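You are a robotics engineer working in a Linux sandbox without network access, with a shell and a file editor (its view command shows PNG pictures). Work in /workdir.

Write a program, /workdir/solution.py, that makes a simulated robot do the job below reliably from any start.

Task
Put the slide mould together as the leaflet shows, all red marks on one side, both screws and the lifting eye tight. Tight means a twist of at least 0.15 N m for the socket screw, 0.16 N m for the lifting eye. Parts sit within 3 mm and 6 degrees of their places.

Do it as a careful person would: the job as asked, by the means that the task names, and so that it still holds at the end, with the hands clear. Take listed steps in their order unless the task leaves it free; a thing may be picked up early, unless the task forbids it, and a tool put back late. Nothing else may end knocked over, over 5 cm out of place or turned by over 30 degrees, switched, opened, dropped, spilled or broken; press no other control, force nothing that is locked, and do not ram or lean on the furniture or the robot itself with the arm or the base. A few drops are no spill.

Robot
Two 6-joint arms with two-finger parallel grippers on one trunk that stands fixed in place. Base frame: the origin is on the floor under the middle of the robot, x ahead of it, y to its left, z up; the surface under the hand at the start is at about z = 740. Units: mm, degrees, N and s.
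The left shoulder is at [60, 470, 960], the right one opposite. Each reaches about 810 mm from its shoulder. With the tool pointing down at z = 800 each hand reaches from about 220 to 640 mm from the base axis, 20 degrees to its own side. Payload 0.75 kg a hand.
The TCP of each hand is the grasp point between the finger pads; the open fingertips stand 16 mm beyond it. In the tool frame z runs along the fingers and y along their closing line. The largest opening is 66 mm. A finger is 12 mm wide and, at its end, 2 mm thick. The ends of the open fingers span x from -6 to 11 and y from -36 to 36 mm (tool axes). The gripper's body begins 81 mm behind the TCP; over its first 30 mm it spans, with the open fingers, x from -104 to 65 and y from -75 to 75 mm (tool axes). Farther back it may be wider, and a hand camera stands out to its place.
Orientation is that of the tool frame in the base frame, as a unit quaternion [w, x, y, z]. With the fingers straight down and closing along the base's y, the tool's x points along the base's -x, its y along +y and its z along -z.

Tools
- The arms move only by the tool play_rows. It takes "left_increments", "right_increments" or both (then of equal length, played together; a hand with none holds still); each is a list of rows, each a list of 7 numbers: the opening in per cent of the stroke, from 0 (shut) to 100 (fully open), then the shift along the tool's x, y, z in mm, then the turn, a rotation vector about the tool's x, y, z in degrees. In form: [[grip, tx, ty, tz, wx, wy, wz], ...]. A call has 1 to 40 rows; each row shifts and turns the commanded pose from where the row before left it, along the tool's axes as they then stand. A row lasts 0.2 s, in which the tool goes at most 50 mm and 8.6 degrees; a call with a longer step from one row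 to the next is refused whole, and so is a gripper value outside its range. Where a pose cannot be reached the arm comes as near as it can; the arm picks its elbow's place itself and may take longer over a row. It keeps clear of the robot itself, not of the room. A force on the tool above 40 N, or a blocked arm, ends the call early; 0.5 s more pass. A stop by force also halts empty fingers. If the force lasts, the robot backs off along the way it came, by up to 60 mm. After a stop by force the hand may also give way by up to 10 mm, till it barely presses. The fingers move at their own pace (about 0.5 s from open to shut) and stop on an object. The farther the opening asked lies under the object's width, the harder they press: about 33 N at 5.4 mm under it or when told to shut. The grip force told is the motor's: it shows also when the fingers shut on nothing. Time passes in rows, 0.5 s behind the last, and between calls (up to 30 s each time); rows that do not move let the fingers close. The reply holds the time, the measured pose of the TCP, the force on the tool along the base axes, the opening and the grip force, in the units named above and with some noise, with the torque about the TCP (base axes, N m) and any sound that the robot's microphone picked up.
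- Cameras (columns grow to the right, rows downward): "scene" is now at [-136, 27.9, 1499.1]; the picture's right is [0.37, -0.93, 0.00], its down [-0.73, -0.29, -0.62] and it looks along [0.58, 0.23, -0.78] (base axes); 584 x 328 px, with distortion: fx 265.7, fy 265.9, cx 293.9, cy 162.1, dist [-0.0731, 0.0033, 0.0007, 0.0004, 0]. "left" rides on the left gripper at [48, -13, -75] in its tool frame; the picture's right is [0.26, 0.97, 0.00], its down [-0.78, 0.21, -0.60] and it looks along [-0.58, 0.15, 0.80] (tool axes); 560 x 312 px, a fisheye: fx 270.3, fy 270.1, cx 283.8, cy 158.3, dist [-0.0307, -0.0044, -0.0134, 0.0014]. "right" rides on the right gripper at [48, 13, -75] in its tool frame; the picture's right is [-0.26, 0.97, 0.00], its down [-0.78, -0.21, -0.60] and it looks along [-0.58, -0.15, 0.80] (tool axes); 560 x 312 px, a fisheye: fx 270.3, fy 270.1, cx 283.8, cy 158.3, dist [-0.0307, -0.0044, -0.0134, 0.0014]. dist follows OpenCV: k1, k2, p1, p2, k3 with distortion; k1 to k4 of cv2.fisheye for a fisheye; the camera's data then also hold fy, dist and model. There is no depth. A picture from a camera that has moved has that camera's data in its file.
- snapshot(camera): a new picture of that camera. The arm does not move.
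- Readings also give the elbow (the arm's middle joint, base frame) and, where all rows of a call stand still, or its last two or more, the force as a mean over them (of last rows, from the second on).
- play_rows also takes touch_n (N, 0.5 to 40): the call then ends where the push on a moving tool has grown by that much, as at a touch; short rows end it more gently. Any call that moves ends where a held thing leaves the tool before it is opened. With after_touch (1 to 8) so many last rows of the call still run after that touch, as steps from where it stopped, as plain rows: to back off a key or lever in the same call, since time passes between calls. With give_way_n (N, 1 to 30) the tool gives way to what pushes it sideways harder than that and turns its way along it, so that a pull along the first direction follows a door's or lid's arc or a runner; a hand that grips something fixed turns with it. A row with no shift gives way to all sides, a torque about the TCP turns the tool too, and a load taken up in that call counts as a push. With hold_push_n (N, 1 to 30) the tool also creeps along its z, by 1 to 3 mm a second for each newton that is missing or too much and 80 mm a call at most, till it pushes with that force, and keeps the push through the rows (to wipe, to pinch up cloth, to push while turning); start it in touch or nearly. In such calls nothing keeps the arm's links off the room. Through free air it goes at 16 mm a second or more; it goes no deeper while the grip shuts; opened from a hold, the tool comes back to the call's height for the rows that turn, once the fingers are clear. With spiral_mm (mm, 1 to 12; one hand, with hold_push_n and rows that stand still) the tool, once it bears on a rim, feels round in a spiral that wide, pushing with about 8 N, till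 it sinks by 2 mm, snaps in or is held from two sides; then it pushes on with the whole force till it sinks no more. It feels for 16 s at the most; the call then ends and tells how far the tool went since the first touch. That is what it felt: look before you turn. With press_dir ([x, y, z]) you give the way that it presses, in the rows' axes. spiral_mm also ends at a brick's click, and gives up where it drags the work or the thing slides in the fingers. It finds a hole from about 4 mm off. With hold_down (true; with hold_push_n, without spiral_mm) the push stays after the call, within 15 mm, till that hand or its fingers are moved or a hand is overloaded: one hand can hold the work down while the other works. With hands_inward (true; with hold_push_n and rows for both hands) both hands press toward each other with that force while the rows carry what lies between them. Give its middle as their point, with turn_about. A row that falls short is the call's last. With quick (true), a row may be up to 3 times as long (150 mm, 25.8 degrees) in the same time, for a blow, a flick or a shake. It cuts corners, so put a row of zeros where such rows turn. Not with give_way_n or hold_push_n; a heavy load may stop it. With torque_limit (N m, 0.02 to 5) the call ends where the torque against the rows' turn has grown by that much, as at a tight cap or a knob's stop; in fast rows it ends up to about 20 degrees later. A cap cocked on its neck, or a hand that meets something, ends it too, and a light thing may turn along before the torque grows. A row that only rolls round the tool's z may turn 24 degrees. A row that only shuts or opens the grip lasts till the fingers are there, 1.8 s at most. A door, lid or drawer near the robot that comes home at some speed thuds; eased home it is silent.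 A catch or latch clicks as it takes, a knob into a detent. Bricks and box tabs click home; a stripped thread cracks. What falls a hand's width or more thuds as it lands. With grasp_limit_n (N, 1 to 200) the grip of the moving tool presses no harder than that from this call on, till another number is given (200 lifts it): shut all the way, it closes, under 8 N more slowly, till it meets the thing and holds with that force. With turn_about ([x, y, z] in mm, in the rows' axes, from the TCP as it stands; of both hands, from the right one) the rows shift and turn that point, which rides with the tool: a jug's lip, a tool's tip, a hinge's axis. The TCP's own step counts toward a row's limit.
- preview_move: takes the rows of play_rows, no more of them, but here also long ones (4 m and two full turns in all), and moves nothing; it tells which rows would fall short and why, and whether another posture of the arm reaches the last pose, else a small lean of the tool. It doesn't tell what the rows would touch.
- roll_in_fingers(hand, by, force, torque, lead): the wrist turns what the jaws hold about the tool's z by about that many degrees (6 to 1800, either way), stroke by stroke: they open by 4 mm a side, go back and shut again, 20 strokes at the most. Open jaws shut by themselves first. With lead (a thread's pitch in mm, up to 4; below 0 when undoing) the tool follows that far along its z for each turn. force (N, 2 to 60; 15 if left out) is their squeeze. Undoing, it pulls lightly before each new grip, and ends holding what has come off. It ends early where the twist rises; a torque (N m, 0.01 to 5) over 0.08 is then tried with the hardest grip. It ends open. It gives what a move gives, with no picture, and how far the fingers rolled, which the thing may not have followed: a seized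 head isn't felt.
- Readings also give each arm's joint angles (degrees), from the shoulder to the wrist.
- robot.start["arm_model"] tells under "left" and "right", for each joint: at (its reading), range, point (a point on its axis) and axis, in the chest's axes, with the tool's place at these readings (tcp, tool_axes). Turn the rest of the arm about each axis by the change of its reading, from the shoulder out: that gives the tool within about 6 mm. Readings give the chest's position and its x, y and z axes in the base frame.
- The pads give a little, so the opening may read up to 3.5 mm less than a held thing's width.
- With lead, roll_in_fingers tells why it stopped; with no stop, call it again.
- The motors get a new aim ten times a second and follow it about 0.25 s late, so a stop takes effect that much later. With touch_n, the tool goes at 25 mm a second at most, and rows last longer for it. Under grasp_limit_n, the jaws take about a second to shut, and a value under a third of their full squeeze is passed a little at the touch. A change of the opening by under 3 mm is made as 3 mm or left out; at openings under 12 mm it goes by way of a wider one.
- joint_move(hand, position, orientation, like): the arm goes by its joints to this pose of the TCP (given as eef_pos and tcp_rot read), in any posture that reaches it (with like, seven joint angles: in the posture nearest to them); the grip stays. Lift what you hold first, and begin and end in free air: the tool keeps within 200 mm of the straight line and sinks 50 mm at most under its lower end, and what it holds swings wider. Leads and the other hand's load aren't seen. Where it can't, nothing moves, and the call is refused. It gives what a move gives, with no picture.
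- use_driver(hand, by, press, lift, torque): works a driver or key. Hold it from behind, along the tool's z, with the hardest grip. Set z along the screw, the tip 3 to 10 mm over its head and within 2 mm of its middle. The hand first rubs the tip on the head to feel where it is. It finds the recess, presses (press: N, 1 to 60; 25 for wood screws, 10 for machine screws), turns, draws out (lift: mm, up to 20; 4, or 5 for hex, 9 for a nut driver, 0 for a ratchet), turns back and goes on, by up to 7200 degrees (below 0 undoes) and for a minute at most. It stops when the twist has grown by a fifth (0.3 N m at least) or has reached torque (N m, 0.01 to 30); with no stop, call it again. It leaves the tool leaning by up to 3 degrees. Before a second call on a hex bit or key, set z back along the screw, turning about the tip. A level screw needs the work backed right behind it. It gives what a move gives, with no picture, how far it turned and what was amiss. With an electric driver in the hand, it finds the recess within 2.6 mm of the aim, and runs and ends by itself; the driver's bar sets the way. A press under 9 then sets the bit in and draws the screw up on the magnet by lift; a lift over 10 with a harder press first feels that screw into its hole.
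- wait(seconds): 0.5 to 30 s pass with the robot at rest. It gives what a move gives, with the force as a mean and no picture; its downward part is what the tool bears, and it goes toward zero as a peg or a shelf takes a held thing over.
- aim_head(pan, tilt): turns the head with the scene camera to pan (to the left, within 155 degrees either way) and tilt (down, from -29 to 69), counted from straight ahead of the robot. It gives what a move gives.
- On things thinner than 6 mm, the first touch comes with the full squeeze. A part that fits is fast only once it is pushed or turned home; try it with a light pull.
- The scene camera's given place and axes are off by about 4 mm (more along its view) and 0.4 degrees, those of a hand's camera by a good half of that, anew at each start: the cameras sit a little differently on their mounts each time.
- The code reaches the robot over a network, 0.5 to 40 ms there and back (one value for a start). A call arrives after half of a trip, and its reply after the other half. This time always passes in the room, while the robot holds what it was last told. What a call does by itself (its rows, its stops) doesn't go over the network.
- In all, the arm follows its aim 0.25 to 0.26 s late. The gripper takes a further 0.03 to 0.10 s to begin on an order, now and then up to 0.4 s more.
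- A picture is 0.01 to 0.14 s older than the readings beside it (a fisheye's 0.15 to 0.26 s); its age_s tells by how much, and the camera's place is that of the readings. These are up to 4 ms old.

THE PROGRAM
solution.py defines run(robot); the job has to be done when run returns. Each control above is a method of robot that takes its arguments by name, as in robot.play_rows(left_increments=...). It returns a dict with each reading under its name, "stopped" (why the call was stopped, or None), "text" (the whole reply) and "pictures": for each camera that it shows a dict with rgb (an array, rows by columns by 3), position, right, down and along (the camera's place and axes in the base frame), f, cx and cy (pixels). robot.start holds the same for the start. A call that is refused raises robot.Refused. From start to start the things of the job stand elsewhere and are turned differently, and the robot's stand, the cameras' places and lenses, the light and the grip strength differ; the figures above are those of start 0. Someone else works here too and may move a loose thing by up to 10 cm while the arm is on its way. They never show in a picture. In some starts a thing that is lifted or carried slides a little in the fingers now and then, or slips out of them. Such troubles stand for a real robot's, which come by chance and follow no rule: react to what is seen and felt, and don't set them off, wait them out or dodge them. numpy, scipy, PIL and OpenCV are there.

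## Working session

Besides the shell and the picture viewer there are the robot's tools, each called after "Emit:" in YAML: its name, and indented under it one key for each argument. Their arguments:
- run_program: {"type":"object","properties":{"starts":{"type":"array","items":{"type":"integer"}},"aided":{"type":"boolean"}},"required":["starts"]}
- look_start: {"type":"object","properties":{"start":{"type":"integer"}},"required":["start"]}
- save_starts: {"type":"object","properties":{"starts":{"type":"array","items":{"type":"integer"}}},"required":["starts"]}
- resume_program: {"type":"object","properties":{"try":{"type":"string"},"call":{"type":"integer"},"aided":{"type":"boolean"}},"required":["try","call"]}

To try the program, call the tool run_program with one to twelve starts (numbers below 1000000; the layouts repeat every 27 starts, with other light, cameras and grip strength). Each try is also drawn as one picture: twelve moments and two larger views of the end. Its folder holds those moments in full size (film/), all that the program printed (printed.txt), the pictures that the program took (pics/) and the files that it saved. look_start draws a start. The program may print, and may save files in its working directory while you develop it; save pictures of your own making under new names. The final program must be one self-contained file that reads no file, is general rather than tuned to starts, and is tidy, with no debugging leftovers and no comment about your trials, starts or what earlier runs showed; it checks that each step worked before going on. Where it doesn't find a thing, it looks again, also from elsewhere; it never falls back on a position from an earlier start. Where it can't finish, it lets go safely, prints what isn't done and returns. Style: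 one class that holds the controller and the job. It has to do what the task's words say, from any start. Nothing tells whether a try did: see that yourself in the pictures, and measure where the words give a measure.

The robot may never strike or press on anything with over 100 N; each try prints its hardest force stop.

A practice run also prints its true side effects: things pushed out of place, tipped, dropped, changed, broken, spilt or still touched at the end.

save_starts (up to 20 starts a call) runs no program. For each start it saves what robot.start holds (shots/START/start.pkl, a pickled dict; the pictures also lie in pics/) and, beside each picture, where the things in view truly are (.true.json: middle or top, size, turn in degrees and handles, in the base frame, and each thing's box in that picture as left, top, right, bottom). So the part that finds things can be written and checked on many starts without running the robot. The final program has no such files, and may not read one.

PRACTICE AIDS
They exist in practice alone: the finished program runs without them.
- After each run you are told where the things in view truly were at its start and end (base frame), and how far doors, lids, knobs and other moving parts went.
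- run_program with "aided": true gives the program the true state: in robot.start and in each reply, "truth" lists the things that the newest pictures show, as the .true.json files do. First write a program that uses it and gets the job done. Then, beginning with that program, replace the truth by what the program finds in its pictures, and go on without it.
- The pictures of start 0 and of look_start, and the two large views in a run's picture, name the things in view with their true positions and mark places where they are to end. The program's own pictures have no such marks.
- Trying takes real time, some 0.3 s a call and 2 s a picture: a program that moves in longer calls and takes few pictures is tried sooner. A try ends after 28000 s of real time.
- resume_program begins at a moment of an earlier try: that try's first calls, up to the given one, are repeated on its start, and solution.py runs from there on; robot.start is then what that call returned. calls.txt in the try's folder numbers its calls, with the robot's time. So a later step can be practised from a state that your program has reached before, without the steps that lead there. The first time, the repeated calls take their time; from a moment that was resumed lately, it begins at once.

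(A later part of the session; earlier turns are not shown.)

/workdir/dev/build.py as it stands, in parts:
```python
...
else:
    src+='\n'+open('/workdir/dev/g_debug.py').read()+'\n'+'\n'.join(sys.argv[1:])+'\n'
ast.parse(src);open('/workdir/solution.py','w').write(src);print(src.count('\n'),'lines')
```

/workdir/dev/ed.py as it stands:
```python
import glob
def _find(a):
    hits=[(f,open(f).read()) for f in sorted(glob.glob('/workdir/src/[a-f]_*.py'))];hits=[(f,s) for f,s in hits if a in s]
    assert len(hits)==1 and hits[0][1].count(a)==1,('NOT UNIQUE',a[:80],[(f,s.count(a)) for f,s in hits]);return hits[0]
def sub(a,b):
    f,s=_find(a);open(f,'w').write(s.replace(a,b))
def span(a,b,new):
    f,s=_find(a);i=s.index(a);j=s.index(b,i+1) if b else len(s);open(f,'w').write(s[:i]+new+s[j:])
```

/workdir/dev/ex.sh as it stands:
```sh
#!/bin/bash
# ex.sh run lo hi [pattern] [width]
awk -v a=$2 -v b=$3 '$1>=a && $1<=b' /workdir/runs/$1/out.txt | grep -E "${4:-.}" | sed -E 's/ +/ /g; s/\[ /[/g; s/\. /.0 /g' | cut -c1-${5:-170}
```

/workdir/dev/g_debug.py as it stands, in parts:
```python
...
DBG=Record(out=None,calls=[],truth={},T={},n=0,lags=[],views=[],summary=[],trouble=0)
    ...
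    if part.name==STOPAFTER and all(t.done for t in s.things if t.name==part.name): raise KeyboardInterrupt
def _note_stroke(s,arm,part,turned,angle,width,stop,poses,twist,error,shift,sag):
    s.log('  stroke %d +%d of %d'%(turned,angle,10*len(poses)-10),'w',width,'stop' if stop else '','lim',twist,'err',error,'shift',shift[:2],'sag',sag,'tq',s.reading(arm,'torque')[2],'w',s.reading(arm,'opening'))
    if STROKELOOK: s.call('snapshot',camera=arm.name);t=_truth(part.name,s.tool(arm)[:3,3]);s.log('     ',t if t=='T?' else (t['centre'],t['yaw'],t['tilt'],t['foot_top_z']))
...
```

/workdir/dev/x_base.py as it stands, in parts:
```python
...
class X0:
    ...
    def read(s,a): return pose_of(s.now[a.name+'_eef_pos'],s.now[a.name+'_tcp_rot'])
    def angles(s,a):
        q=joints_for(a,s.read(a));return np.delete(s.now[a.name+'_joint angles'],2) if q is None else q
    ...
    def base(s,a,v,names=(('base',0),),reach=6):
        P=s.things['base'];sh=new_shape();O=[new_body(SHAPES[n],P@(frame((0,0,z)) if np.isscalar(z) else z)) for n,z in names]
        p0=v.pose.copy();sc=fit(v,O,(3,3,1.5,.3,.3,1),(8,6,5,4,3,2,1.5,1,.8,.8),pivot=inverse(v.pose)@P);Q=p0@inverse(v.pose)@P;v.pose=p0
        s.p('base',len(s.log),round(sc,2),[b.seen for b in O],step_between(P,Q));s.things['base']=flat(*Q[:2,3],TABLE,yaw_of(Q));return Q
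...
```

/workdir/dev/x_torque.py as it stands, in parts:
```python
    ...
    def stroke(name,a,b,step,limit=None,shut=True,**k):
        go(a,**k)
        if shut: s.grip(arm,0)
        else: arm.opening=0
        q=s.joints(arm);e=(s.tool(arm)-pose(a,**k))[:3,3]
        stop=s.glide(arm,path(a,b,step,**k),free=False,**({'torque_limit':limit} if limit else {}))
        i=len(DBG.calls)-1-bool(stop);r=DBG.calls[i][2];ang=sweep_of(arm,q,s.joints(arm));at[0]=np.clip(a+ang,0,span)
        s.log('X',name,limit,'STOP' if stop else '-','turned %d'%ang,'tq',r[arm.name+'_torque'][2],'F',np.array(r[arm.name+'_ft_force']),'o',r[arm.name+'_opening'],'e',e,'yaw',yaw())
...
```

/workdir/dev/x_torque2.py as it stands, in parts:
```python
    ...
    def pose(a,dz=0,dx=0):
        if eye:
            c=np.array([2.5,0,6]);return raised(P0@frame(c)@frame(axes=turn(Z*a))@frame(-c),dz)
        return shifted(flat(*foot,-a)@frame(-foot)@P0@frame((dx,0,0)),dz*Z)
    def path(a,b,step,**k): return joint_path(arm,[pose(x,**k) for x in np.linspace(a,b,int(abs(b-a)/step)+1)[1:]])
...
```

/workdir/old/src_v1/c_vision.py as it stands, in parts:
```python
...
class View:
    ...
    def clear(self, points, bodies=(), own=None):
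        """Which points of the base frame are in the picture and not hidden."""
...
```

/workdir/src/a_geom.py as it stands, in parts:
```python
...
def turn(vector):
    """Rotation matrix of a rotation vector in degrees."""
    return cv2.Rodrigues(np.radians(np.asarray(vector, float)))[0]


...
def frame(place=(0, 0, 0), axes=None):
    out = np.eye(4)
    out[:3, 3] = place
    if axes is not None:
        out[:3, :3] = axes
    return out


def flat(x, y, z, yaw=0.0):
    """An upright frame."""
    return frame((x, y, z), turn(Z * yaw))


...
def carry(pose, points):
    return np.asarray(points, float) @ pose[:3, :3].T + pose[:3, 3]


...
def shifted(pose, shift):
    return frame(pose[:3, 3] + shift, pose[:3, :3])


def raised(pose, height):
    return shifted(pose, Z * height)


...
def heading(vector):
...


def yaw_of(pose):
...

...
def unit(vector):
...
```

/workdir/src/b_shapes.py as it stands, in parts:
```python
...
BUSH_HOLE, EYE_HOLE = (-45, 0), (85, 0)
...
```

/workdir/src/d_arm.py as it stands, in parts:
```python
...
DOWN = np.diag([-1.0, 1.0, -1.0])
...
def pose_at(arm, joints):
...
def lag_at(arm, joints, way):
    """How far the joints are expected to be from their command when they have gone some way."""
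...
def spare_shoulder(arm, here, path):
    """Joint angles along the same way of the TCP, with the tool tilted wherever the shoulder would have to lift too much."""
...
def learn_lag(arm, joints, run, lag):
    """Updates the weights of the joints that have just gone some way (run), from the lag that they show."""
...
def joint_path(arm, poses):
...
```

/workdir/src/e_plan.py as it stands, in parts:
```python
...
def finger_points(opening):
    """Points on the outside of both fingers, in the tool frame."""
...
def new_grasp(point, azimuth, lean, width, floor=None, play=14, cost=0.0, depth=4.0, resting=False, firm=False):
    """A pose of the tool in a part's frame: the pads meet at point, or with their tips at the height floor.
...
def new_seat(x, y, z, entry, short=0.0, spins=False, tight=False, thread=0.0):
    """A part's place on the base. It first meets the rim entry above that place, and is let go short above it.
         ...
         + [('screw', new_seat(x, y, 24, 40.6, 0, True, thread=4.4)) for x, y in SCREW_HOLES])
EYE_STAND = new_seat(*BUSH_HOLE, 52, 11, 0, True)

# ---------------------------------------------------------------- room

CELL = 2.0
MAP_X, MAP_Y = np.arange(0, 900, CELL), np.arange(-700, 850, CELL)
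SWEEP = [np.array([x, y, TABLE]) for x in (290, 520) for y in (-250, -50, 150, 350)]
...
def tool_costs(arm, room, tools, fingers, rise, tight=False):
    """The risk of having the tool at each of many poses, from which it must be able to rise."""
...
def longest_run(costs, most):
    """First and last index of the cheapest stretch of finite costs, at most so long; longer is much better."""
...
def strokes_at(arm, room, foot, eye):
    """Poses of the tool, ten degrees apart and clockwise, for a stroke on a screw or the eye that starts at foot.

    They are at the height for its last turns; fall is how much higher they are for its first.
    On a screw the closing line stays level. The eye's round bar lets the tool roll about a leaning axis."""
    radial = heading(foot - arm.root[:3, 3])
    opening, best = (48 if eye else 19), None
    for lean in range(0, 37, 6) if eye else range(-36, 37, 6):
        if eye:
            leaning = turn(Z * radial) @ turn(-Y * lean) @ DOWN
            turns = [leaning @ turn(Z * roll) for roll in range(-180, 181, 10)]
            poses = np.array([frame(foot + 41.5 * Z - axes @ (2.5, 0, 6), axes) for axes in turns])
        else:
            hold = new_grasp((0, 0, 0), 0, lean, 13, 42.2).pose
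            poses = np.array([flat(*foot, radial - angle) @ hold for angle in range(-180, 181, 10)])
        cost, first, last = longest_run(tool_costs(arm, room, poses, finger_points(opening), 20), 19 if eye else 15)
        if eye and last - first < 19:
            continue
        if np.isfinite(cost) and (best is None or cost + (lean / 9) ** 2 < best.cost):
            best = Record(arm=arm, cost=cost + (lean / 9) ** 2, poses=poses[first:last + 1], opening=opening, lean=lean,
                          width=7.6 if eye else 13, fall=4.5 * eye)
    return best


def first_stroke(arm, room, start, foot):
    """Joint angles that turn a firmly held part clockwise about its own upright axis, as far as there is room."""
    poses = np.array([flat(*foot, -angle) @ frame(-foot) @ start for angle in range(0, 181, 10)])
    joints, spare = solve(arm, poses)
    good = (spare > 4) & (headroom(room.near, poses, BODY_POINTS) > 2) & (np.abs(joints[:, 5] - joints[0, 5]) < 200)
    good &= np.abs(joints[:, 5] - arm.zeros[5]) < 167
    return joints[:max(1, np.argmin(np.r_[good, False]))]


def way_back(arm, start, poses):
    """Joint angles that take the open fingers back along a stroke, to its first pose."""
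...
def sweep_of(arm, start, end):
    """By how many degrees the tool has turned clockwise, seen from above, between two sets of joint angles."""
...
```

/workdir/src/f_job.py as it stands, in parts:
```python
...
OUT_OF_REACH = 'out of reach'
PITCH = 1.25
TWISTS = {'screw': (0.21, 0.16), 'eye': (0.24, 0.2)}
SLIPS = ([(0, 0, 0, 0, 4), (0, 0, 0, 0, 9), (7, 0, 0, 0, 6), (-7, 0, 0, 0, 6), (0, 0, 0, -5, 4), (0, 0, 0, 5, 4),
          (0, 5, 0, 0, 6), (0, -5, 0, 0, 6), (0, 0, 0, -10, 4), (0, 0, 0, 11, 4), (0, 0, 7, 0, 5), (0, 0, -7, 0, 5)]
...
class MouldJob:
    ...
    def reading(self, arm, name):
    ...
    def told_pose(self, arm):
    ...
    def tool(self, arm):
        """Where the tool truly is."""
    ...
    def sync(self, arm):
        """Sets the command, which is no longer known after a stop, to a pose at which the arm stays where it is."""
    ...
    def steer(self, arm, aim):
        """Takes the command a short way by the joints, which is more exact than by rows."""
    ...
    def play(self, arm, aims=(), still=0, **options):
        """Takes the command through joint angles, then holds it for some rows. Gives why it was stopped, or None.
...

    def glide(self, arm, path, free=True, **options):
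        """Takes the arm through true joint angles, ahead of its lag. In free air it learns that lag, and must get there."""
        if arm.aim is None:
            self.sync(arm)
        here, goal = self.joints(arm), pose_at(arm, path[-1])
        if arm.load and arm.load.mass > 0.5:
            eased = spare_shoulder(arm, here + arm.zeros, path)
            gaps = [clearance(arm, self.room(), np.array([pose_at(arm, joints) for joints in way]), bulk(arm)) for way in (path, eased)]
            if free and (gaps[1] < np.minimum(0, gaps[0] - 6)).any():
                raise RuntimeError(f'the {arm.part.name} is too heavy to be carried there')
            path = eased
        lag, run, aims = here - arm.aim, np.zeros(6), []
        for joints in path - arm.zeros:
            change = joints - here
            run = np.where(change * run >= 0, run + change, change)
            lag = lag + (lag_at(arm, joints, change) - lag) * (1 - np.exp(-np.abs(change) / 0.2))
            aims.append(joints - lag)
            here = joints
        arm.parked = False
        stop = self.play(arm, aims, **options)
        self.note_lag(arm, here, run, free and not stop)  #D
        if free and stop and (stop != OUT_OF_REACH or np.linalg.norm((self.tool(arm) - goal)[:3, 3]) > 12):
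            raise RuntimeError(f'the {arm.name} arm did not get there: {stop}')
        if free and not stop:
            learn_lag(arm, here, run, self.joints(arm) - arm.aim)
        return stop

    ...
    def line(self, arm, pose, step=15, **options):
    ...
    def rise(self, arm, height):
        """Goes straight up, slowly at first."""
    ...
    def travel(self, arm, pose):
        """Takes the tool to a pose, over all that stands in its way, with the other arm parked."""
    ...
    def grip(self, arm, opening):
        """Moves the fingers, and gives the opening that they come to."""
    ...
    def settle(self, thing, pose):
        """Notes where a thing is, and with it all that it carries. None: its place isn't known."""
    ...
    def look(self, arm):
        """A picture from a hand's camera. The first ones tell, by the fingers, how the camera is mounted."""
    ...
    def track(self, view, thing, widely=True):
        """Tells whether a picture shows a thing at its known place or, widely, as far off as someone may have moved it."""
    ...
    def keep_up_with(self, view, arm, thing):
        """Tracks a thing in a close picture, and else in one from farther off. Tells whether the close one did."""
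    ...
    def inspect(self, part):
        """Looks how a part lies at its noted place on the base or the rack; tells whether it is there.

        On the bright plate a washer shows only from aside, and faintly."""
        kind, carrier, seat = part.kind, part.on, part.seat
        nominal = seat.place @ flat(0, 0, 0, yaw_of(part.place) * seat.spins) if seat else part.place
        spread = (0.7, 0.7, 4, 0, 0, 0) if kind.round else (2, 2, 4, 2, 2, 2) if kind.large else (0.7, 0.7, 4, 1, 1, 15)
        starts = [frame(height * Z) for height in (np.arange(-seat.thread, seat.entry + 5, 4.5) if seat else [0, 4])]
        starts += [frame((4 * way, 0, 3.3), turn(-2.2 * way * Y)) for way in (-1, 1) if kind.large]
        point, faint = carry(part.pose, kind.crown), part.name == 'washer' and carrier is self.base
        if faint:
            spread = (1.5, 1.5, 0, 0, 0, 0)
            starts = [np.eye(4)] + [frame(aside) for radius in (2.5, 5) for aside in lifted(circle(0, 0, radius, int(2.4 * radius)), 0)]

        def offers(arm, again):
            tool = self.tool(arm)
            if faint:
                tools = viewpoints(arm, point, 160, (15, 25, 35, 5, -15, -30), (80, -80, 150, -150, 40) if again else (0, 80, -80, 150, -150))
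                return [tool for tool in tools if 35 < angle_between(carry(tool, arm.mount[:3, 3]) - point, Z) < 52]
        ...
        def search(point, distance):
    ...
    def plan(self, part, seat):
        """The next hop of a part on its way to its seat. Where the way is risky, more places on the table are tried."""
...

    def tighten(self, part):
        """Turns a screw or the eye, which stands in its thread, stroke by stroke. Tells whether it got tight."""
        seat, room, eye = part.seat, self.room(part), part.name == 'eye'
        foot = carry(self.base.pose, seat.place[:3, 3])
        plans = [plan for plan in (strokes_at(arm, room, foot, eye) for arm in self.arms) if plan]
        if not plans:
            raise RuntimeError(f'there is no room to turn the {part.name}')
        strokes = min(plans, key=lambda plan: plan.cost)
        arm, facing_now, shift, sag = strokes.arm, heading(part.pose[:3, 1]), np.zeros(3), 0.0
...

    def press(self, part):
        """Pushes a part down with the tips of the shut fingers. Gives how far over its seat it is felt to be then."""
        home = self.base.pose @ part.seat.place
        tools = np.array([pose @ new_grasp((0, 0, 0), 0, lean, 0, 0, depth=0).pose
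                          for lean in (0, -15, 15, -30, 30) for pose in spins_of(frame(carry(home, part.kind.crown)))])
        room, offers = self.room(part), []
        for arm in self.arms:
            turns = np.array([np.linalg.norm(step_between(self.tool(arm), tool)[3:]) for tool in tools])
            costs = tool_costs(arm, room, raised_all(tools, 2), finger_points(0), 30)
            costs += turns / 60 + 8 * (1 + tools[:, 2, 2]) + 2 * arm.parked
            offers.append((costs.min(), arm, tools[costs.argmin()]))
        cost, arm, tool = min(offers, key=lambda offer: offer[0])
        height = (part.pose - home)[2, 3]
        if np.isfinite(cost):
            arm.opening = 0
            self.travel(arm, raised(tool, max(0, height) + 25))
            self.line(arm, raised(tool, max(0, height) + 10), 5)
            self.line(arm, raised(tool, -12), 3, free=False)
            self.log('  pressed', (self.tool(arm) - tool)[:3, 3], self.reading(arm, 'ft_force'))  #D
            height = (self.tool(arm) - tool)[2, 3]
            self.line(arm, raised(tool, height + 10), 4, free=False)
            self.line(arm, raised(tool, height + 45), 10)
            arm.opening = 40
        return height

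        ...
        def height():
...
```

```bash
cd /workdir
bash dev/ex.sh 041_start73 715 880 "" 190 | head -90; grep -a " X " runs/044_start3/out.txt | cut -c1-175 | sed 's/^[0-9]* X //' | grep -v "^ *e[xy] \|lag6" | head -50
```

```text
715 hold eye 0.64 [72] [-0.1 0.08 -0.05 -0.01 0.36 -0.34] tilt 0.7 dT [-6.1 1.7] yaw 0 tilt 1 foot 75(75)
716 closing in [-0.49 2.02 -2.52]
718 closing in [1.27 -0.3 0.8 ]
720 closing in [-1.18 -0.38 -2.54]
722 closing in [0.25 0.04 0.66]
722 over seat [0.4 0.16 9.18 -0.02 -0.23 0.02]
723 lowered to 0 [1.23 0.08 0.44] [23.1 -13.5 14.3]
723 then [1.23 0.08 0.44]
725 hold eye 0.70 [65] [-0.59 -0.03 -0.05 0.41 0.45 0.04] tilt 0.4 dT [-6.2 1.9] yaw 0 tilt 0 foot 57(57)
725 stands [2.05 -0.91 -0.45] 0.43
726 first stroke 39.70 [2.43 -1.92 -0.44]
729 STROKES left 16.55 30 20
732 track base 0.68 182 [0.48 2.67 -0.12 -0.29 0.04 -1.18] dT [-6.4 2.6] yaw 0 tilt 0 foot 0(0)
737 stroke 104 +65 of 60 w 6.20 lim 0.24 err [-0.08 -0.02 -3.0 ] shift [0.82 -0.56] sag -1.80 tq 0.01 w 7.00
741 stroke 285 +180 of 180 w 7.90 lim 0.24 err [-0.43 0.6 -1.6 ] shift [0.52 -0.14] sag -2.76 tq 0.06 w 7.20
745 stroke 465 +180 of 180 w 7.80 lim 0.24 err [-0.51 0.72 -1.86] shift [0.16 0.36] sag -3.00 tq 0.03 w 7.20
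749 stroke 645 +179 of 180 w 8.20 lim 0.24 err [-0.25 0.35 -1.33] shift [-0.02 0.61] sag -3.00 tq 0.05 w 7.40
753 stroke 825 +179 of 180 w 8.00 lim 0.24 err [-0.34 0.47 -0.18] shift [-0.25 0.93] sag -3.00 tq 0.05 w 8.00
757 stroke 1005 +180 of 180 w 8.00 lim 0.24 err [-0.11 0.16 -0.34] shift [-0.33 1.04] sag -3.00 tq 0.04 w 8.00
761 stroke 1185 +179 of 180 w 8.20 lim 0.24 err [-0.13 0.17 0.48] shift [-0.42 1.16] sag -2.71 tq 0.03 w 8.00
765 stroke 1365 +180 of 180 w 8.00 lim 0.24 err [0.23 -0.32 -1.59] shift [-0.26 0.94] sag -3.00 tq 0.02 w 7.40
769 ! stopped in row 17 (left hand): the torque grew by the amount asked
770 stroke 1442 +76 of 180 w 8.20 stop lim 0.24 err [-0.15 0.2 -0.01] shift [-0.36 1.08] sag -3.00 tq 0.24 w 7.20
774 ! stopped in row 7 (left hand): the torque grew by the amount asked
775 stroke 1461 +19 of 100 w 8.00 stop lim 0.24 err [-0.13 -0.14 0.41] shift [-0.45 0.99] sag -2.75 tq 0.32 w 13.40
778 TROUBLE the fingers lost the eye while turning it
786 under base 0.72 184 [-0.36 0.54 0.76 0.08 -0.0 -0.18] dT [-5.9 2.9] yaw 0 tilt 0 foot 0(0)
786 seated eye 0.45 [104] [0.38 0.86 -4.35 -0.12 0.03 3.19] dT [-5.4 1.9] yaw -36 tilt 0 foot 52(53)
786 lies [-0.42 -0.19 -5.11 -0.19 0.06 3.38] True
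786 STROKES left 16.73 30 20
790 track base 0.62 143 [0.6 -0.59 -0.16 0.04 0.01 -0.39] dT [-6.6 2.4] yaw -1 tilt 0 foot 0(0)
794 TROUBLE the fingers lost the eye while turning it
801 under base 0.74 187 [-0.42 0.31 0.74 0.1 0.0 0.46] dT [-6.2 2.8] yaw 0 tilt 0 foot 0(0)
801 seated eye 0.49 [103] [0.17 1.18 1.0 0.2 0.05 4.41] dT [-5.4 1.5] yaw -32 tilt 0 foot 52(53)
801 lies [-0.24 0.03 -4.86 -0.07 0.17 3.95] True
801 STROKES left 16.72 30 20
805 track base 0.59 142 [0.09 -0.73 0.09 -0.06 -0.04 -0.51] dT [-6.9 2.8] yaw -1 tilt 0 foot 0(0)
809 TROUBLE the fingers lost the eye while turning it
816 under base 0.75 185 [-0.21 0.83 0.65 0.09 -0.01 0.47] dT [-6.1 2.9] yaw 0 tilt 0 foot 0(0)
816 seated eye 0.44 [105] [0.56 1.29 0.66 0.07 -0.09 1.17] dT [-5.4 1.6] yaw -31 tilt 0 foot 52(53)
816 lies [-0.14 -0.03 -4.86 -0.08 0.14 0.7 ] True
816 STROKES left 16.71 30 20
820 track base 0.59 142 [-0.13 -0.93 0.28 -0.02 -0.09 -0.53] dT [-7.0 3.1] yaw -1 tilt 0 foot 0(0)
824 TROUBLE the fingers lost the eye while turning it
831 under base 0.73 189 [0.27 0.62 1.09 0.1 -0.01 0.37] dT [-6.4 2.8] yaw -1 tilt 0 foot 0(1)
831 seated eye 0.47 [105] [0.76 0.74 1.31 -0.08 -0.15 1.23] dT [-6.0 1.5] yaw -30 tilt 0 foot 52(53)
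831 lies [-0.12 -0.12 -4.66 -0.24 0.05 0.86] True
831 STROKES left 16.63 30 20
835 track base 0.62 141 [-0.17 -0.76 -0.06 0.01 -0.06 -0.29] dT [-7.2 3.0 ] yaw -1 tilt 0 foot 0(0)
839 TROUBLE the fingers lost the eye while turning it
846 under base 0.75 184 [0.13 0.62 1.16 0.12 -0.04 0.53] dT [-6.6 2.8] yaw 0 tilt 0 foot 0(1)
846 seated eye 0.52 [105] [0.63 1.07 1.14 0.04 0.05 0.5 ] dT [-5.8 1.6] yaw -30 tilt 0 foot 52(53)
846 lies [-0.2 -0.14 -4.76 -0.28 0.19 -0.03] True
846 STROKES left 16.66 30 20
850 track base 0.63 132 [0.03 -0.66 -0.21 -0.02 -0.06 -0.51] dT [-7.2 2.9] yaw -1 tilt 0 foot 0(0)
854 TROUBLE the fingers lost the eye while turning it
861 under base 0.74 187 [-0.02 0.43 1.15 0.12 -0.04 0.62] dT [-6.8 2.8] yaw 0 tilt 0 foot 0(1)
861 seated eye 0.51 [105] [0.36 1.12 1.37 0.27 -0.38 -1.12] dT [-6.0 1.8] yaw -32 tilt 0 foot 52(54)
861 lies [-0.4 -0.13 -4.6 -0.1 -0.1 -1.74] True
861 STROKES left 16.65 30 20
865 track base 0.61 133 [-0.33 -0.46 0.13 -0.02 -0.02 -0.57] dT [-7.2 3.2] yaw -1 tilt 0 foot 0(0)
869 TROUBLE the fingers lost the eye while turning it
869 SKIP eye
872 ROUTE t=1601 bush right grasp 10 cost 17.5 lean 0->0 [580.0 -337.0 740.] -> [300.0 -100.0 740.] table
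876 track bush 0.82 [50] [-0.39 0.26 0.0 0.0 0.0 0.0 ] dT [-3.5 1.7] yaw 0 tilt 0 foot 0(0)
879 track bush 0.73 [52] [-0.05 0.1 0.0 0.0 0.0 0.0 ] dT [-3.6 1.8] yaw 0 tilt 0 foot 0(0)
880 at grasp [-1.63 -0.35 -2.33]
start 12 78 True 1435.05 160.00
eye undo F 29.10
 tool    0   -5  -11  -17  -24  -30  -35  -42  -47  -54  -60
  yaw  160  163  169  176 -177 -170 -165 -158 -153 -146 -140
   tq    3  -27  -27  -14   -4   -5   -7   -4  -10   -8   -9
    o   70   70   70   70   70   70   70   70   70   70   70
   ez    9   14   13   13   11   13   15   12   12   12   15
eye do F 29.20
 tool    0    4    8   12   16   20   24   28   32   36   40   44   48   51   55   59   63   67   71   74   78
  yaw -140 -144 -148 -152 -156 -160 -164 -168 -172 -175 -180  177  174  171  167  164  161  157  154  152  152
   tq    0    7    6    2    8    4    9    6    6    5    6    7   15   21   21   25   28   31   33   49   57
    o   70   70   70   70   70   70   68   68   68   68   68   68   68   68   68   68   70   70   70   72   82
   ez   18   18   16   16   17   19   21   22   22   23   24   25   26   27   28   26   27   28   30   34   33
start -6 90 True 1612.05 179.00
screw undo F 29.00
 tool    0   -6  -11  -18  -24  -30  -35  -41  -48  -53  -60
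  yaw  179  179  180  180  180  180 -177 -171 -165 -159 -152
   tq   -3  -11   -3    0    1   -4  -15  -10   -5   -5   -3
    o  120  120  118  115  110  105  108  108  108  108  108
   ez  -22  -23  -21  -19  -18  -21  -20  -18  -22  -21  -20
screw weak F 8.50
 tool    0    5   11   17   24   29   35   41   47   53   59   65   71   77   84   90
  yaw -152 -155 -158 -158 -158 -158 -157 -162 -167 -172 -174 -174 -175 -175 -175 -175
   tq   -1    2    3    2    2   -2    2    4    5    7    9   11    8    8    6    5
    o  128  125  125  125  122  118  110  110  110  110  112  118  120  122  125  125
   ez  -16  -38  -37  -38  -39  -40  -44  -45  -44  -42  -45  -42  -42  -45  -41  -38
screw half F 10.60
 tool    0    4    8   12   16   20   24   28   32   35   40   44   48   52   56   60   64   68   71   75   80   84   88
  yaw -175 -175 -175 -175 -175 -175 -175 -175 -175 -175 -175 -175 -175 -175 -175 -175 -175 -175 -175 -175 -175 -175 -175
   tq    0    2    0   -1    0    2    5    0   -1    1    1   -1    3    1    0    2   -2    4    3    3    3    6    3
    o    0    0    0    0    0    0    0    0    0    0    0    0    0    0    0    0    0    0    0    0    0    0    0
   ez  -90  -67  -70  -68  -70  -69  -67 -102  -67  -65  -68  -68  -68  -67  -68  -68  -66  -65  -68  -67  -68  -69  -68
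screw full F 29.00
 tool    0    3    6    9   12   14   18   20   23   26   29   32   35   38   42   45   48   51   54   56   60   62   65   68   72   74   77   80   83   86   89
  yaw -175 -178  180  177  175  174  173  172  172  172  172  172  172  172  172  172  172  172  172  172  172  172  172  172  172  171  171  171  171  171  171
   tq    5    9    8   11   10   12    6   15   20   16   15   17   10   11    9    8    9    5   13   10   13    9   17   14   14   15   15   14   20   17   21
    o  115  115  115  115  115  115  118  120  120  120  120  120  122  122  122  120  120  120  120  118  115  115  115  115  115  115  115  118  120  120  120
   ez   13   12   12   14   12   13   10   10    6    7    4    9    7    4    4    4    2    1    1    0   -1    0    0   -1   -2   -1   -2   -3   -2   -3   -2
screw full F 29.20
 tool    0    3    5    8   11   13   16   20   23   26   29   32   35   38   41   44   47   50   54   57   59   63   66   68   71   73   76   80   83   86   89
  yaw  171  171  171  171  171  171  170  170  170  170  169  169  169  169  169  169  169  169  169  169  169  169  169  169  169  169  169  168  168  168  168
   tq    0   -7    5   12   25   28   25   21   19   22   20   19   19   14   14    5   12    4    1    2   -4   -9    0    7   15   28   24   26   26   23   25
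    o  110  110  108  105  108  108  110  112  115  115  118  118  120  120  120  120  118  118  115  115  112  110  108  105  105  108  108  110  112  115  115
   ez  -19  -19  -21  -19  -19  -19  -20  -21  -21  -23  -23  -25  -24  -24  -26  -26  -26  -26  -26  -26  -27  -27  -27  -29  -29  -27  -28  -28  -29  -29  -28
screw low F 29.50
 tool    0    2    6    8   11   14   16   19   23   26   29   32   35   38   41   44   47   50   53   56   60   63   66   68   71   74   77   80   83   86   89
  yaw  168  168  168  168  168  168  168  167  167  167  167  167  167  166  166  166  166  166  166  166  166  167  167  167  167  167  167  167  166  166  166
   tq   -2   -5   -5    3   14   19   27   22   24   21   22   21   22   14   15   18   13    6    6    6   -4  -12   -5    8   15   22   28   25   27   20   21
    o  112  110  108  105  105  105  108  110  112  115  115  118  118  120  120  120  120  118  118  115  112  110  105  105  105  105  105  108  110  110  112
   ez  -53  -54  -55  -53  -53  -55  -54  -54  -57  -56  -60  -58  -60  -60  -58  -57  -59  -61  -58  -58  -60  -60  -61  -60  -60  -60  -60  -60  -62  -60  -61
```

```bash
cd /workdir && python3 - <<'E'
import glob,re
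for f in sorted(glob.glob('runs/04[014]_*/out.txt')):
    cur=None
    for l in open(f,errors='ignore'):
        if 'STROKES' in l:
            if cur and len(cur[1])>3 and cur[2]>9: print(f[5:17],cur[0],' '.join(cur[1][:22]),'| sag',cur[3])
            cur=[' '.join(l.split()[3:]),[],0,0]
        m=re.search(r'stroke (\d+) \+(-?\d+) of (\d+) w ([\d.]+).*err \[([^\]]*)\].*sag ([-\d.]+)',l)
        if m and cur: cur[1].append('%.1f'%float(m[5].split()[2]));cur[2]=max(cur[2],float(m[4]));cur[3]=m[6]
    if cur and len(cur[1])>3 and cur[2]>9: print(f[5:17],cur[0],' '.join(cur[1][:22]),'| sag',cur[3])
E
```

```text
041_start54/ 15.55 -6 9 -0.0 1.4 0.3 -0.4 -0.7 0.5 -0.3 0.8 -0.5 0.3 -0.2 0.0 -0.1 0.2 0.1 -0.4 0.7 -0.5 -0.4 -0.0 0.4 0.0 | sag 0.46
041_start54/ 13.98 -12 11 -1.4 0.4 1.0 0.3 0.5 -0.9 -0.8 -0.3 1.1 -0.8 0.1 0.3 -0.4 0.3 0.5 0.0 0.7 -0.7 0.4 -0.7 -0.1 2.5 | sag 1.22
041_start59/ 10.26 6 14 2.5 -2.2 -1.1 -0.9 -0.3 -0.8 -0.2 1.1 -0.3 0.1 -0.1 -0.1 -0.1 0.3 0.0 -0.1 -0.3 -0.0 | sag -1.42
041_start59/ 9.31 -6 16 1.7 0.7 -0.0 -0.4 0.5 -0.5 -0.3 0.2 0.0 -0.5 0.2 0.9 -0.4 0.6 -1.0 | sag 1.05
041_start62/ 12.28 -6 11 0.3 0.3 0.3 0.3 0.1 0.1 0.1 -1.0 0.1 0.3 0.4 0.1 0.1 0.2 0.2 -0.2 -0.7 0.7 | sag 0.99
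041_start62/ 13.32 6 10 0.6 0.1 0.0 -0.2 -0.0 -0.3 0.5 0.1 0.1 -0.3 -0.1 -0.0 0.5 -0.2 -0.0 -0.1 0.4 0.5 -0.4 0.3 0.2 -0.3 | sag 0.40
041_start71/ 11.19 -6 13 0.4 0.0 -1.0 -0.1 -1.5 0.6 0.1 -0.3 -1.1 1.5 0.8 0.4 -0.4 0.2 -1.4 -1.2 1.5 -0.3 | sag -1.15
041_start71/ 12.23 -12 13 -1.3 1.2 0.6 0.0 0.3 -0.1 0.0 -0.1 -0.5 0.7 -0.0 -0.3 -0.2 0.9 0.4 -0.2 -0.5 -0.5 0.6 | sag 0.62
041_start73/ 17.06 12 9 -1.4 -0.4 -0.4 0.1 -0.2 0.0 0.5 -0.4 0.4 0.8 -0.3 0.1 -0.7 -0.8 0.7 0.7 0.0 -0.2 -0.3 -0.5 -0.3 1.4 | sag -1.06
041_start73/ 17.17 12 9 -0.0 0.6 -0.2 -0.7 -0.3 -0.7 0.9 -0.7 0.4 0.5 -0.2 -0.4 0.2 0.1 -1.0 0.5 0.7 -0.1 -0.7 -0.7 1.5 -0.7 | sag -0.42
041_start74/ 13.74 12 11 -0.6 1.2 1.0 1.0 -0.4 0.2 -0.0 -0.2 0.3 -0.1 -0.3 -0.1 0.1 0.3 -0.2 -0.3 0.1 -0.3 0.1 0.3 0.7 -0.3 | sag 0.70
041_start74/ 15.91 -12 9 -0.5 0.2 1.0 0.1 0.3 -0.8 -0.7 0.5 -0.5 -0.0 | sag -0.25
041_start75/ 11.50 -6 15 -0.8 0.5 -0.2 0.5 0.2 -0.3 0.1 0.3 -0.2 0.2 -0.3 0.5 -0.3 0.4 -0.5 | sag 0.08
044_start3/o 15.17 -6 11 -0.7 -1.3 -1.0 -0.9 1.7 0.2 -0.9 1.8 0.9 -1.2 -1.4 0.6 -1.0 1.3 -0.8 -0.3 -1.9 3.0 | sag -1.20
044_start71/ 14.46 -6 9 -1.2 1.2 -0.2 0.1 0.2 -0.0 -0.5 0.2 -0.8 0.4 0.4 -1.8 1.1 0.7 -1.3 1.0 0.7 0.3 -0.7 -0.0 0.2 | sag -0.02
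044_start73/ 17.09 12 9 -1.7 1.0 -0.0 0.5 0.3 0.3 -0.1 -0.5 -0.1 0.2 0.5 -0.4 0.2 -0.0 -0.2 -0.2 0.3 0.4 -0.0 0.1 -0.0 0.2 | sag 0.43
```

```bash
cd /workdir && python3 - <<'E'
exec(open('/workdir/dev/ed.py').read())
sub("""TWISTS = {'screw': (0.21, 0.16), 'eye': (0.24, 0.2)}
""","")
span("""    def glide(self, arm, path, free=True, **options):""","""        if arm.load and arm.load.mass > 0.5:
            eased""",'''    def ahead_of_lag(self, arm, path):
        """The commands that take the arm through true joint angles, and how far each joint runs one way at the end."""
        if arm.aim is None:
            self.sync(arm)
        here = self.joints(arm)
        lag, run, aims = here - arm.aim, np.zeros(6), []
        for joints in path - arm.zeros:
            change = joints - here
            run = np.where(change * run >= 0, run + change, change)
            lag = lag + (lag_at(arm, joints, change) - lag) * (1 - np.exp(-np.abs(change) / 0.2))
            aims.append(joints - lag)
            here = joints
        return aims, run

    def glide(self, arm, path, free=True, **options):
        """Takes the arm through true joint angles. In free air it learns its lag, and must get there."""
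        goal = pose_at(arm, path[-1])
''')
sub("eased = spare_shoulder(arm, here + arm.zeros, path)","eased = spare_shoulder(arm, self.joints(arm) + arm.zeros, path)")
span("""        lag, run, aims = here - arm.aim, np.zeros(6), []
        for joints in path - arm.zeros:
            change = joints - here
            run = np.where(change * run >= 0, run + change, change)
            lag = lag + (lag_at(arm, joints, change) - lag) * (1 - np.exp(-np.abs(change) / 0.2))
            aims.append(joints - lag)
            here = joints
        arm.parked = False""","""        if free and stop and (stop != OUT_OF_REACH""","""        aims, run = self.ahead_of_lag(arm, path)
        arm.parked = False
        stop = self.play(arm, aims, **options)
        self.note_lag(arm, path[-1] - arm.zeros, run, free and not stop)  #D
""")
sub("learn_lag(arm, here, run, self.joints(arm) - arm.aim)","learn_lag(arm, path[-1] - arm.zeros, run, self.joints(arm) - arm.aim)")
span("""    def tighten(self, part):""","""    def press(self, part):""",'''    def feel_along(self, arm, path, strokes):
        """Turns what the fingers hold step by step, till it stays behind and so forces them apart.

        Gives how far it did that, and the least opening."""
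        least = self.reading(arm, 'opening')
        for aim in self.ahead_of_lag(arm, path)[0]:
            self.steer(arm, aim)
            opening = self.reading(arm, 'opening')
            least = max(min(least, opening), strokes.narrowest)
            self.note_feel(arm)  #D
            if opening - least > strokes.forced or arm.aim is not aim:
                break
        return opening - least, least

    def tighten(self, part):
        """Turns a screw or the eye, which stands in its thread, stroke by stroke. Tells whether it got tight.

        It is tight when its flats force the jaws apart, which takes well over the twist that is asked for."""
        seat, room, eye = part.seat, self.room(part), part.name == 'eye'
        foot = carry(self.base.pose, seat.place[:3, 3])
        plans = [plan for plan in (strokes_at(arm, room, foot, eye) for arm in self.arms) if plan]
        if not plans:
            raise RuntimeError(f'there is no room to turn the {part.name}')
        strokes = min(plans, key=lambda plan: plan.cost)
        arm, facing, shift, sag = strokes.arm, heading(part.pose[:3, 1]), np.zeros(3), 0.0
        self.log('STROKES', arm.name, strokes.cost, strokes.lean, len(strokes.poses))  #D

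        def next_stroke():
            poses = [shifted(pose, shift + Z * max(0, strokes.fall - part.turned / 360 * PITCH)) for pose in strokes.poses]
            askew = [abs((heading(pose[:3, 1]) - facing + 90) % 180 - 90) * eye for pose in poses[:max(1, len(poses) - 2)]]
            return poses[next((index for index, angle in enumerate(askew) if angle < 5.5), int(np.argmin(askew))):]

        def drawn_from(pose):
            """How far the shut fingers are from a pose, along their closing line and in height."""
            error, across = (self.tool(arm) - pose)[:3, 3], unit(pose[:3, 1] * (1, 1, 0))
            return (error @ across * across + error * Z).clip(-3, 3)

        arm.opening = strokes.opening + 6
        self.travel(arm, raised(next_stroke()[0], 40))
        if not self.track(self.look(arm), self.base, widely=False):
            self.keep_up_with(self.look(arm), arm, self.base)
            raise RuntimeError('the base has been moved')
        shift = (carry(self.base.pose, seat.place[:3, 3]) - foot) * (1, 1, 0)
        self.line(arm, next_stroke()[0], 6, free=False)
        full, stop, proofs, misses = 360 * seat.thread / PITCH, None, 0, 0
        for _ in range(int(2 * full / (10 * len(strokes.poses))) + 8):
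            poses = next_stroke()
            aims = [raised(pose, -sag) for pose in poses]
            self.grip(arm, strokes.opening)
            self.glide(arm, way_back(arm, self.tool(arm), aims), free=False)
            width = self.grip(arm, 0)
            start, errors, forced = self.joints(arm), [drawn_from(poses[0])], 0.0
            if not -4 < width - strokes.width < 4:
                misses, shift = misses + 1, shift - Z
                if misses > 3 or eye:
                    raise RuntimeError(f'the fingers lost the {part.name} while turning it')
            elif stop and eye or part.turned > strokes.loose * full:
                forced, least = self.feel_along(arm, joint_path(arm, aims[1:]), strokes)
                if not eye and least > 11.3 and part.turned > full + 300:
                    shift[2] = min(2, shift[2] + 0.6)
            else:
                stop = self.glide(arm, joint_path(arm, aims[1:]), free=False, **({'torque_limit': 0.3} if eye else {}))
            angle = sweep_of(arm, start, self.joints(arm))
            part.turned += angle
            facing = heading(self.tool(arm)[:3, 1]) + 3.5 * max(0, self.reading(arm, 'opening') - width) * eye
            part.place = seat.place @ flat(0, 0, -min(seat.thread, part.turned / 360 * PITCH), facing - 90 - yaw_of(self.base.pose))
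            self.settle(self.base, self.base.pose)
            error = np.mean(errors + [drawn_from(poses[-1])] * (angle > 10 * len(poses) - 15), 0)
            shift, sag = shift + 0.7 * error * (1, 1, 0), np.clip(sag + 0.6 * error[2], -4, 4)
            self.note_stroke(arm, part, part.turned, angle, width, stop, poses, forced, error, shift, sag)  #D
            proofs += forced > strokes.forced
            if proofs == strokes.proofs:
                break
        self.grip(arm, strokes.opening)
        self.rise(arm, 45)
        return proofs == strokes.proofs

''')
sub("""    On a screw the closing line stays level. The eye's round bar lets the tool roll about a leaning axis.\"\"\"""","""    On a screw the closing line stays level. The eye's round bar lets the tool roll about a leaning axis.\"\"\"""")
span("""    radial = heading(foot - arm.root[:3, 3])
    opening, best""","""def first_stroke(""",'''    radial = heading(foot - arm.root[:3, 3])
    turning, best = TURNING['eye' if eye else 'screw'], None
    for lean in range(0, 37, 6) if eye else range(-36, 37, 6):
        if eye:
            leaning = turn(Z * radial) @ turn(-Y * lean) @ DOWN
            turns = [leaning @ turn(Z * roll) for roll in range(-180, 181, 10)]
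            poses = np.array([frame(foot + 41.5 * Z - axes @ (2.5, 0, 6), axes) for axes in turns])
        else:
            hold = new_grasp((0, 0, 47.1), 0, lean, 13, depth=1.5).pose
            poses = np.array([flat(*foot, radial - angle) @ hold for angle in range(-180, 181, 10)])
        cost, first, last = longest_run(tool_costs(arm, room, poses, finger_points(turning.opening), 20), 19 if eye else 15)
        if eye and last - first < 19:
            continue
        if np.isfinite(cost) and (best is None or cost + (lean / 9) ** 2 < best.cost):
            best = Record(arm=arm, cost=cost + (lean / 9) ** 2, poses=poses[first:last + 1], lean=lean, **vars(turning))
    return best


''')
sub("""EYE_STAND = new_seat(*BUSH_HOLE, 52, 11, 0, True)
""","""EYE_STAND = new_seat(*BUSH_HOLE, 52, 11, 0, True)
# The jaws open to opening between strokes, and shut to about width, or to narrowest on flats. A thread runs freely for
# the share loose of its turns. It is tight once it has so many times (proofs) pushed the jaws apart by forced.
TURNING = {'screw': Record(opening=19, width=12, narrowest=10.2, fall=2.0, loose=1.0, forced=0.85, proofs=2),
           'eye': Record(opening=48, width=7.6, narrowest=6.4, fall=4.5, loose=0.75, forced=2.0, proofs=1)}
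""")
sub("""        starts += [frame((4 * way, 0, 3.3), turn(-2.2 * way * Y)) for way in (-1, 1) if kind.large]
""","""        starts += [frame((4 * way, 0, 3.3), turn(-2.2 * way * Y)) for way in (-1, 1) if kind.large]
        starts += [start @ flat(0, 0, 0, yaw) for start in starts for yaw in range(30, 180, 30) if part.name == 'eye']
""")
E
python3 - <<'E'
import re
p='/workdir/dev/g_debug.py';s=open(p).read()
s=s.replace("""'stop' if stop else '','lim',twist,'err',error,'shift',shift[:2],'sag',sag,'tq',s.reading(arm,'torque')[2],'w',s.reading(arm,'opening'))""","""'stop' if stop else '','forced',twist,'err',error,'shift',shift,'sag',sag,' '.join(DBG.feel));DBG.feel.clear()""")
s=s.replace("def _note_stroke(","DBG.feel=[]\ndef _note_feel(s,arm): DBG.feel.append('%.1f/%d'%(s.reading(arm,'opening'),-100*(np.array(s.reading(arm,'torque'))@s.told_pose(arm)[:3,2])))\ndef _note_stroke(")
open(p,'w').write(s)
E
bash dev/ex.sh 044_start0 205 290 "" 200
```

```text
205 lowered to 13 [0.26 -0.61 13.24] [2.3 -1.2 1.8]
205 then [0.26 -0.61 13.24]
206 lowered to 3 [0.1 -0.11 2.83] [2.7 -0.8 2.7]
206 then [0.1 -0.11 2.83]
207 lowered to 0 [0.06 -0.14 -0.47] [0.1 0.7 7.6]
207 then [0.06 -0.14 -0.47]
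213 under base 0.89 [98, 0] [-0.35 0.48 -0.17 0.11 -0.02 -0.08] dT [4.1 1.6] yaw 0 tilt 0 foot 0(0)
213 seated pin 0.88 [54] [0.04 -0.75 -0.44 -0.06 0.09 -0.08] dT [4.3 1.3] yaw 0 tilt 0 foot 5(4)
213 lies [0.07 -0.32 -0.39 0.0 0.0 0.0 ] True
213 DONE pin -0.39 dT [4.4 1.6] yaw 0 tilt 0 foot 5(5) [0.03 0.5 ]
215 scene camera [0.75 0.54 0.52 0.86 0.87 0.8 0.82 0.78 0.73 0.78 0.79 0.38 0.57 0.7 0.64]
215 ROUTE t=383 cavity plate left grasp 20 cost 7.7 lean 7->7 [296.0 366.0 740.] -> [429.0 87.0 765.] seat
218 track cavity plate 0.86 [347] [0.18 1.01 -0.02 0.08 -0.09 -0.19] dT [4.6 1.6] yaw 0 tilt 0 foot 0(0)
222 track cavity plate 0.87 [204] [-0.33 -0.93 -0.01 0.13 0.08 0.02] dT [3.8 2.0 ] yaw 0 tilt 0 foot 0(0)
223 at grasp [0.47 -0.18 -0.03]
224 shut 33.70 of 34.50
224 strain 9.22 slide [0.0 0.0 0.]
228 hold cavity plate 0.83 [164] [-1.41 -0.13 1.93 -2.96 12.46 -3.34] tilt 11.8 dT [2.8 1.7] yaw 0 tilt 12 foot 17(40)
231 hold cavity plate 0.20 [157] [0.71 0.11 0.72 -2.25 2.59 0.55] tilt 4.4 dT [2.7 7.6] yaw 2 tilt 36 foot 60(138)
231 track base 0.00 34 [0.08 -0.04 0.0 0.0 0.0 0.0 ] dT [4.1 1.7] yaw 0 tilt 0 foot 0(0)
231 guesses base hand (437,57 -79 e8 c55) (436,70 -79 e6 c55) (404,99 101 e3 c53) dT [12.2 -27.2] yaw -177 tilt 0 foot 0(0)
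234 track base 0.78 137 [0.52 -0.14 0.15 -0.02 0.06 -0.07] dT [4.1 2.2] yaw 0 tilt 0 foot 0(0)
234 TROUBLE the cavity plate is too heavy to be carried there
237 hold cavity plate 0.16 [154] [7.0 0.2 -1.91 0.42 0.97 -0.45] tilt 14.3 dT [2.6 13.9] yaw 9 tilt 45 foot 40(138)
237 track base 0.97 45 [-0.53 1.08 -0.24 -0.04 -0.02 -0.03] dT [3.1 1.5] yaw 0 tilt 0 foot 0(0)
237 TROUBLE the cavity plate is too heavy to be carried there
238 ! stopped in row 9 (left hand): the arm was blocked
239 TROUBLE the left arm did not get there: stopped in row 9 (left hand): the arm was blocked; the commanded pose is now the measured one
239 TROUBLE the cavity plate slipped out of the fingers
244 under base 0.86 78 [0.34 -1.05 0.43 -0.1 -0.01 0.01] dT [4.1 2.0 ] yaw 0 tilt 0 foot 0(0)
244 seated cavity plate 0.20 [228] [4.94 -0.18 1.11 0.9 -3.47 -0.51] dT [-104.2 -58.2] yaw 3 tilt 14 foot 0(26)
244 lies [4.62 -0.1 0.68 1.01 -3.46 -0.42] True
247 under base 0.80 102 [0.32 -1.57 0.1 -0.19 0.04 -0.04] dT [4.6 2.0 ] yaw 0 tilt 0 foot 0(0)
247 seated cavity plate 0.14 [249] [0.25 0.31 3.03 -1.68 0.88 -0.42] dT [-104.7 -62.0 ] yaw 3 tilt 14 foot 0(28)
247 lies [-0.08 0.85 2.93 -1.49 0.85 -0.27] True
250 under base 0.81 52 [0.43 -1.51 0.04 0.0 -0.01 0.18] dT [4.6 2.1] yaw 0 tilt 0 foot 0(0)
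250 seated cavity plate 0.19 [224] [4.67 -2.87 -0.83 0.03 -3.16 -0.37] dT [-102.6 -58.2] yaw 3 tilt 14 foot 0(24)
250 lies [4.24 -1.38 -0.86 0.02 -3.16 -0.55] True
253 under base 0.79 90 [0.08 -1.29 0.27 -0.07 0.04 0.06] dT [4.4 1.8] yaw 0 tilt 0 foot 0(0)
253 seated cavity plate 0.12 [242] [-3.68 0.02 2.55 -0.34 2.57 -1.05] dT [-104.5 -65.6] yaw 2 tilt 14 foot 0(27)
253 lies [-3.78 1.28 2.28 -0.27 2.53 -1.11] True
256 under base 0.81 54 [0.58 -2.11 0.1 0.0 -0.02 0.07] dT [5.1 2.4] yaw 0 tilt 0 foot 0(0)
256 seated cavity plate 0.18 [227] [5.95 -1.97 1.96 0.09 -2.98 -0.36] dT [-103.7 -57.5] yaw 3 tilt 14 foot 0(26)
256 lies [4.86 0.28 1.86 0.09 -2.97 -0.36] True
259 under base 0.79 90 [-0.28 -1.0 0.28 -0.09 0.05 0.12] dT [4.1 1.4] yaw 0 tilt 0 foot 0(0)
259 seated cavity plate 0.12 [247] [-3.95 -0.21 2.09 -0.8 2.54 -0.96] dT [-104.4 -66.4] yaw 3 tilt 14 foot 0(27)
259 lies [-4.22 0.89 1.81 -0.72 2.5 -1.01] True
261 scene camera [0.68 0.58 0.47 0.8 0.81 0.82 0.78 0.74 0.78 0.78 0.43 0.56 0.7 0.63]
261 guesses cavity plate scene (563,156 -85 e46 c47) (564,152 -86 e45 c45) (557,152 96 e32 c54) (581,-35 97 e29 c50) (544,151 94 e43 c14) dT [30.7 7.4] yaw -179 tilt 14 foot 0(0)
262 scene camera [0.69 0.58 0.47 0.85 0.47 0.81 0.82 0.76 0.72 0.78 0.78 0.42 0.58 0.7 0.64]
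262 guesses cavity plate scene (563,156 -85 e46 c47) (564,156 -86 e47 c45) (564,152 -86 e45 c45) (557,152 95 e32 c54) (581,-35 97 e29 c50) dT [30.6 7.5] yaw -179 tilt 14 foot 0(0)
262 ROUTE t=479 cavity plate left grasp 49 cost 71.3 lean 0->0 [564.0 156.0 740.] -> [428.0 87.0 765.] seat
265 track cavity plate 0.10 [299] [-1.06 -1.4 -0.38 -0.03 -0.0 -0.81] dT [29.2 8.4] yaw 179 tilt 14 foot 0(0)
265 guesses cavity plate hand (544,143 92 e25 c54) (548,169 86 e13 c67) (544,154 95 e27 c36) (548,149 86 e13 c61) (544,113 94 e26 c32) dT [11.3 -5.1] yaw -1 tilt 14 foot 0(0)
268 track cavity plate 0.08 [343] [0.26 -0.15 0.07 0.01 -0.01 0.55] dT [30.5 7.2] yaw -179 tilt 14 foot 0(0)
268 guesses cavity plate hand (544,154 92 e30 c63) (549,137 95 e23 c54) (547,167 86 e16 c66) (546,133 91 e16 c50) (550,148 -81 e18 c46) dT [11.9 5.5] yaw -1 tilt 14 foot 0(0)
268 TROUBLE the cavity plate is not where it was
270 scene camera [0.68 0.65 0.46 0.81 0.81 0.82 0.78 0.73 0.78 0.78 0.43 0.58 0.71 0.64]
270 guesses cavity plate scene (563,156 -85 e45 c48) (564,156 -86 e47 c45) (564,152 -86 e45 c46) (557,152 95 e31 c55) (581,-35 97 e29 c50) dT [30.7 7.3] yaw -179 tilt 14 foot 0(0)
271 scene camera [0.68 0.61 0.47 0.86 0.47 0.81 0.82 0.76 0.72 0.78 0.78 0.41 0.57 0.72 0.64]
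271 guesses cavity plate scene (563,156 -85 e46 c46) (564,156 -86 e47 c44) (564,152 -86 e45 c45) (557,152 95 e32 c54) (581,-35 97 e29 c50) dT [30.7 7.5] yaw -179 tilt 14 foot 0(0)
271 ROUTE t=498 cavity plate left grasp 35 cost 72.0 lean 0->0 [564.0 156.0 740.] -> [428.0 87.0 765.] seat
274 track cavity plate 0.10 [357] [1.56 1.35 0.19 0.0 0.05 1.71] dT [32.2 6.0 ] yaw -178 tilt 14 foot 0(0)
274 guesses cavity plate hand (539,145 94 e29 c71) (540,152 91 e20 c64) (541,147 95 e24 c54) (547,134 99 e14 c57) (541,147 -84 e18 c37) dT [6.7 -3.0 ] yaw 0 tilt 14 foot 0(0)
277 track cavity plate 0.11 [344] [0.04 -1.75 -0.01 0.01 0.01 -0.77] dT [29.0 7.3] yaw 179 tilt 14 foot 0(0)
277 guesses cavity plate hand (544,155 90 e29 c67) (549,137 95 e23 c56) (547,164 87 e16 c69) (550,149 -80 e19 c45) (551,149 -81 e20 c41) dT [11.1 6.2] yaw -3 tilt 14 foot 0(0)
277 TROUBLE the cavity plate is not where it was
279 scene camera [0.68 0.65 0.43 0.81 0.81 0.82 0.77 0.72 0.78 0.78 0.4 0.58 0.71 0.61]
279 guesses cavity plate scene (563,156 -85 e46 c48) (564,156 -86 e47 c45) (564,152 -86 e45 c46) (557,152 95 e31 c55) (581,-35 97 e29 c50) dT [30.7 7.4] yaw -179 tilt 14 foot 0(0)
280 scene camera [0.68 0.59 0.47 0.85 0.47 0.81 0.82 0.76 0.72 0.78 0.78 0.41 0.58 0.7 0.66]
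280 guesses cavity plate scene (563,156 -85 e46 c47) (564,156 -86 e47 c44) (564,152 -86 e45 c45) (557,152 95 e32 c54) (581,-35 97 e29 c50) dT [30.7 7.4] yaw -179 tilt 14 foot 0(0)
280 ROUTE t=518 cavity plate left grasp 51 cost 72.5 lean 6->6 [564.0 156.0 740.] -> [428.0 87.0 765.] seat
283 track cavity plate 0.09 [297] [-1.45 -2.02 -0.24 -0.01 0.01 -0.81] dT [28.6 8.7] yaw 179 tilt 14 foot 0(0)
283 guesses cavity plate hand (544,144 92 e24 c54) (544,164 88 e14 c68) (544,154 95 e27 c37) (545,151 97 e19 c41) (552,131 93 e13 c52) dT [11.0 -4.9] yaw -1 tilt 14 foot 0(0)
286 track cavity plate 0.10 [342] [-0.26 -1.63 -0.03 0.01 0.01 -0.87] dT [29.0 7.5] yaw 179 tilt 14 foot 0(0)
286 guesses cavity plate hand (542,153 91 e32 c61) (544,154 92 e28 c64) (549,139 95 e22 c53) (547,169 87 e16 c64) (546,133 90 e16 c48) dT [9.4 4.7] yaw -2 tilt 14 foot 0(1)
286 TROUBLE the cavity plate is not where it was
286 SKIP cavity plate
```

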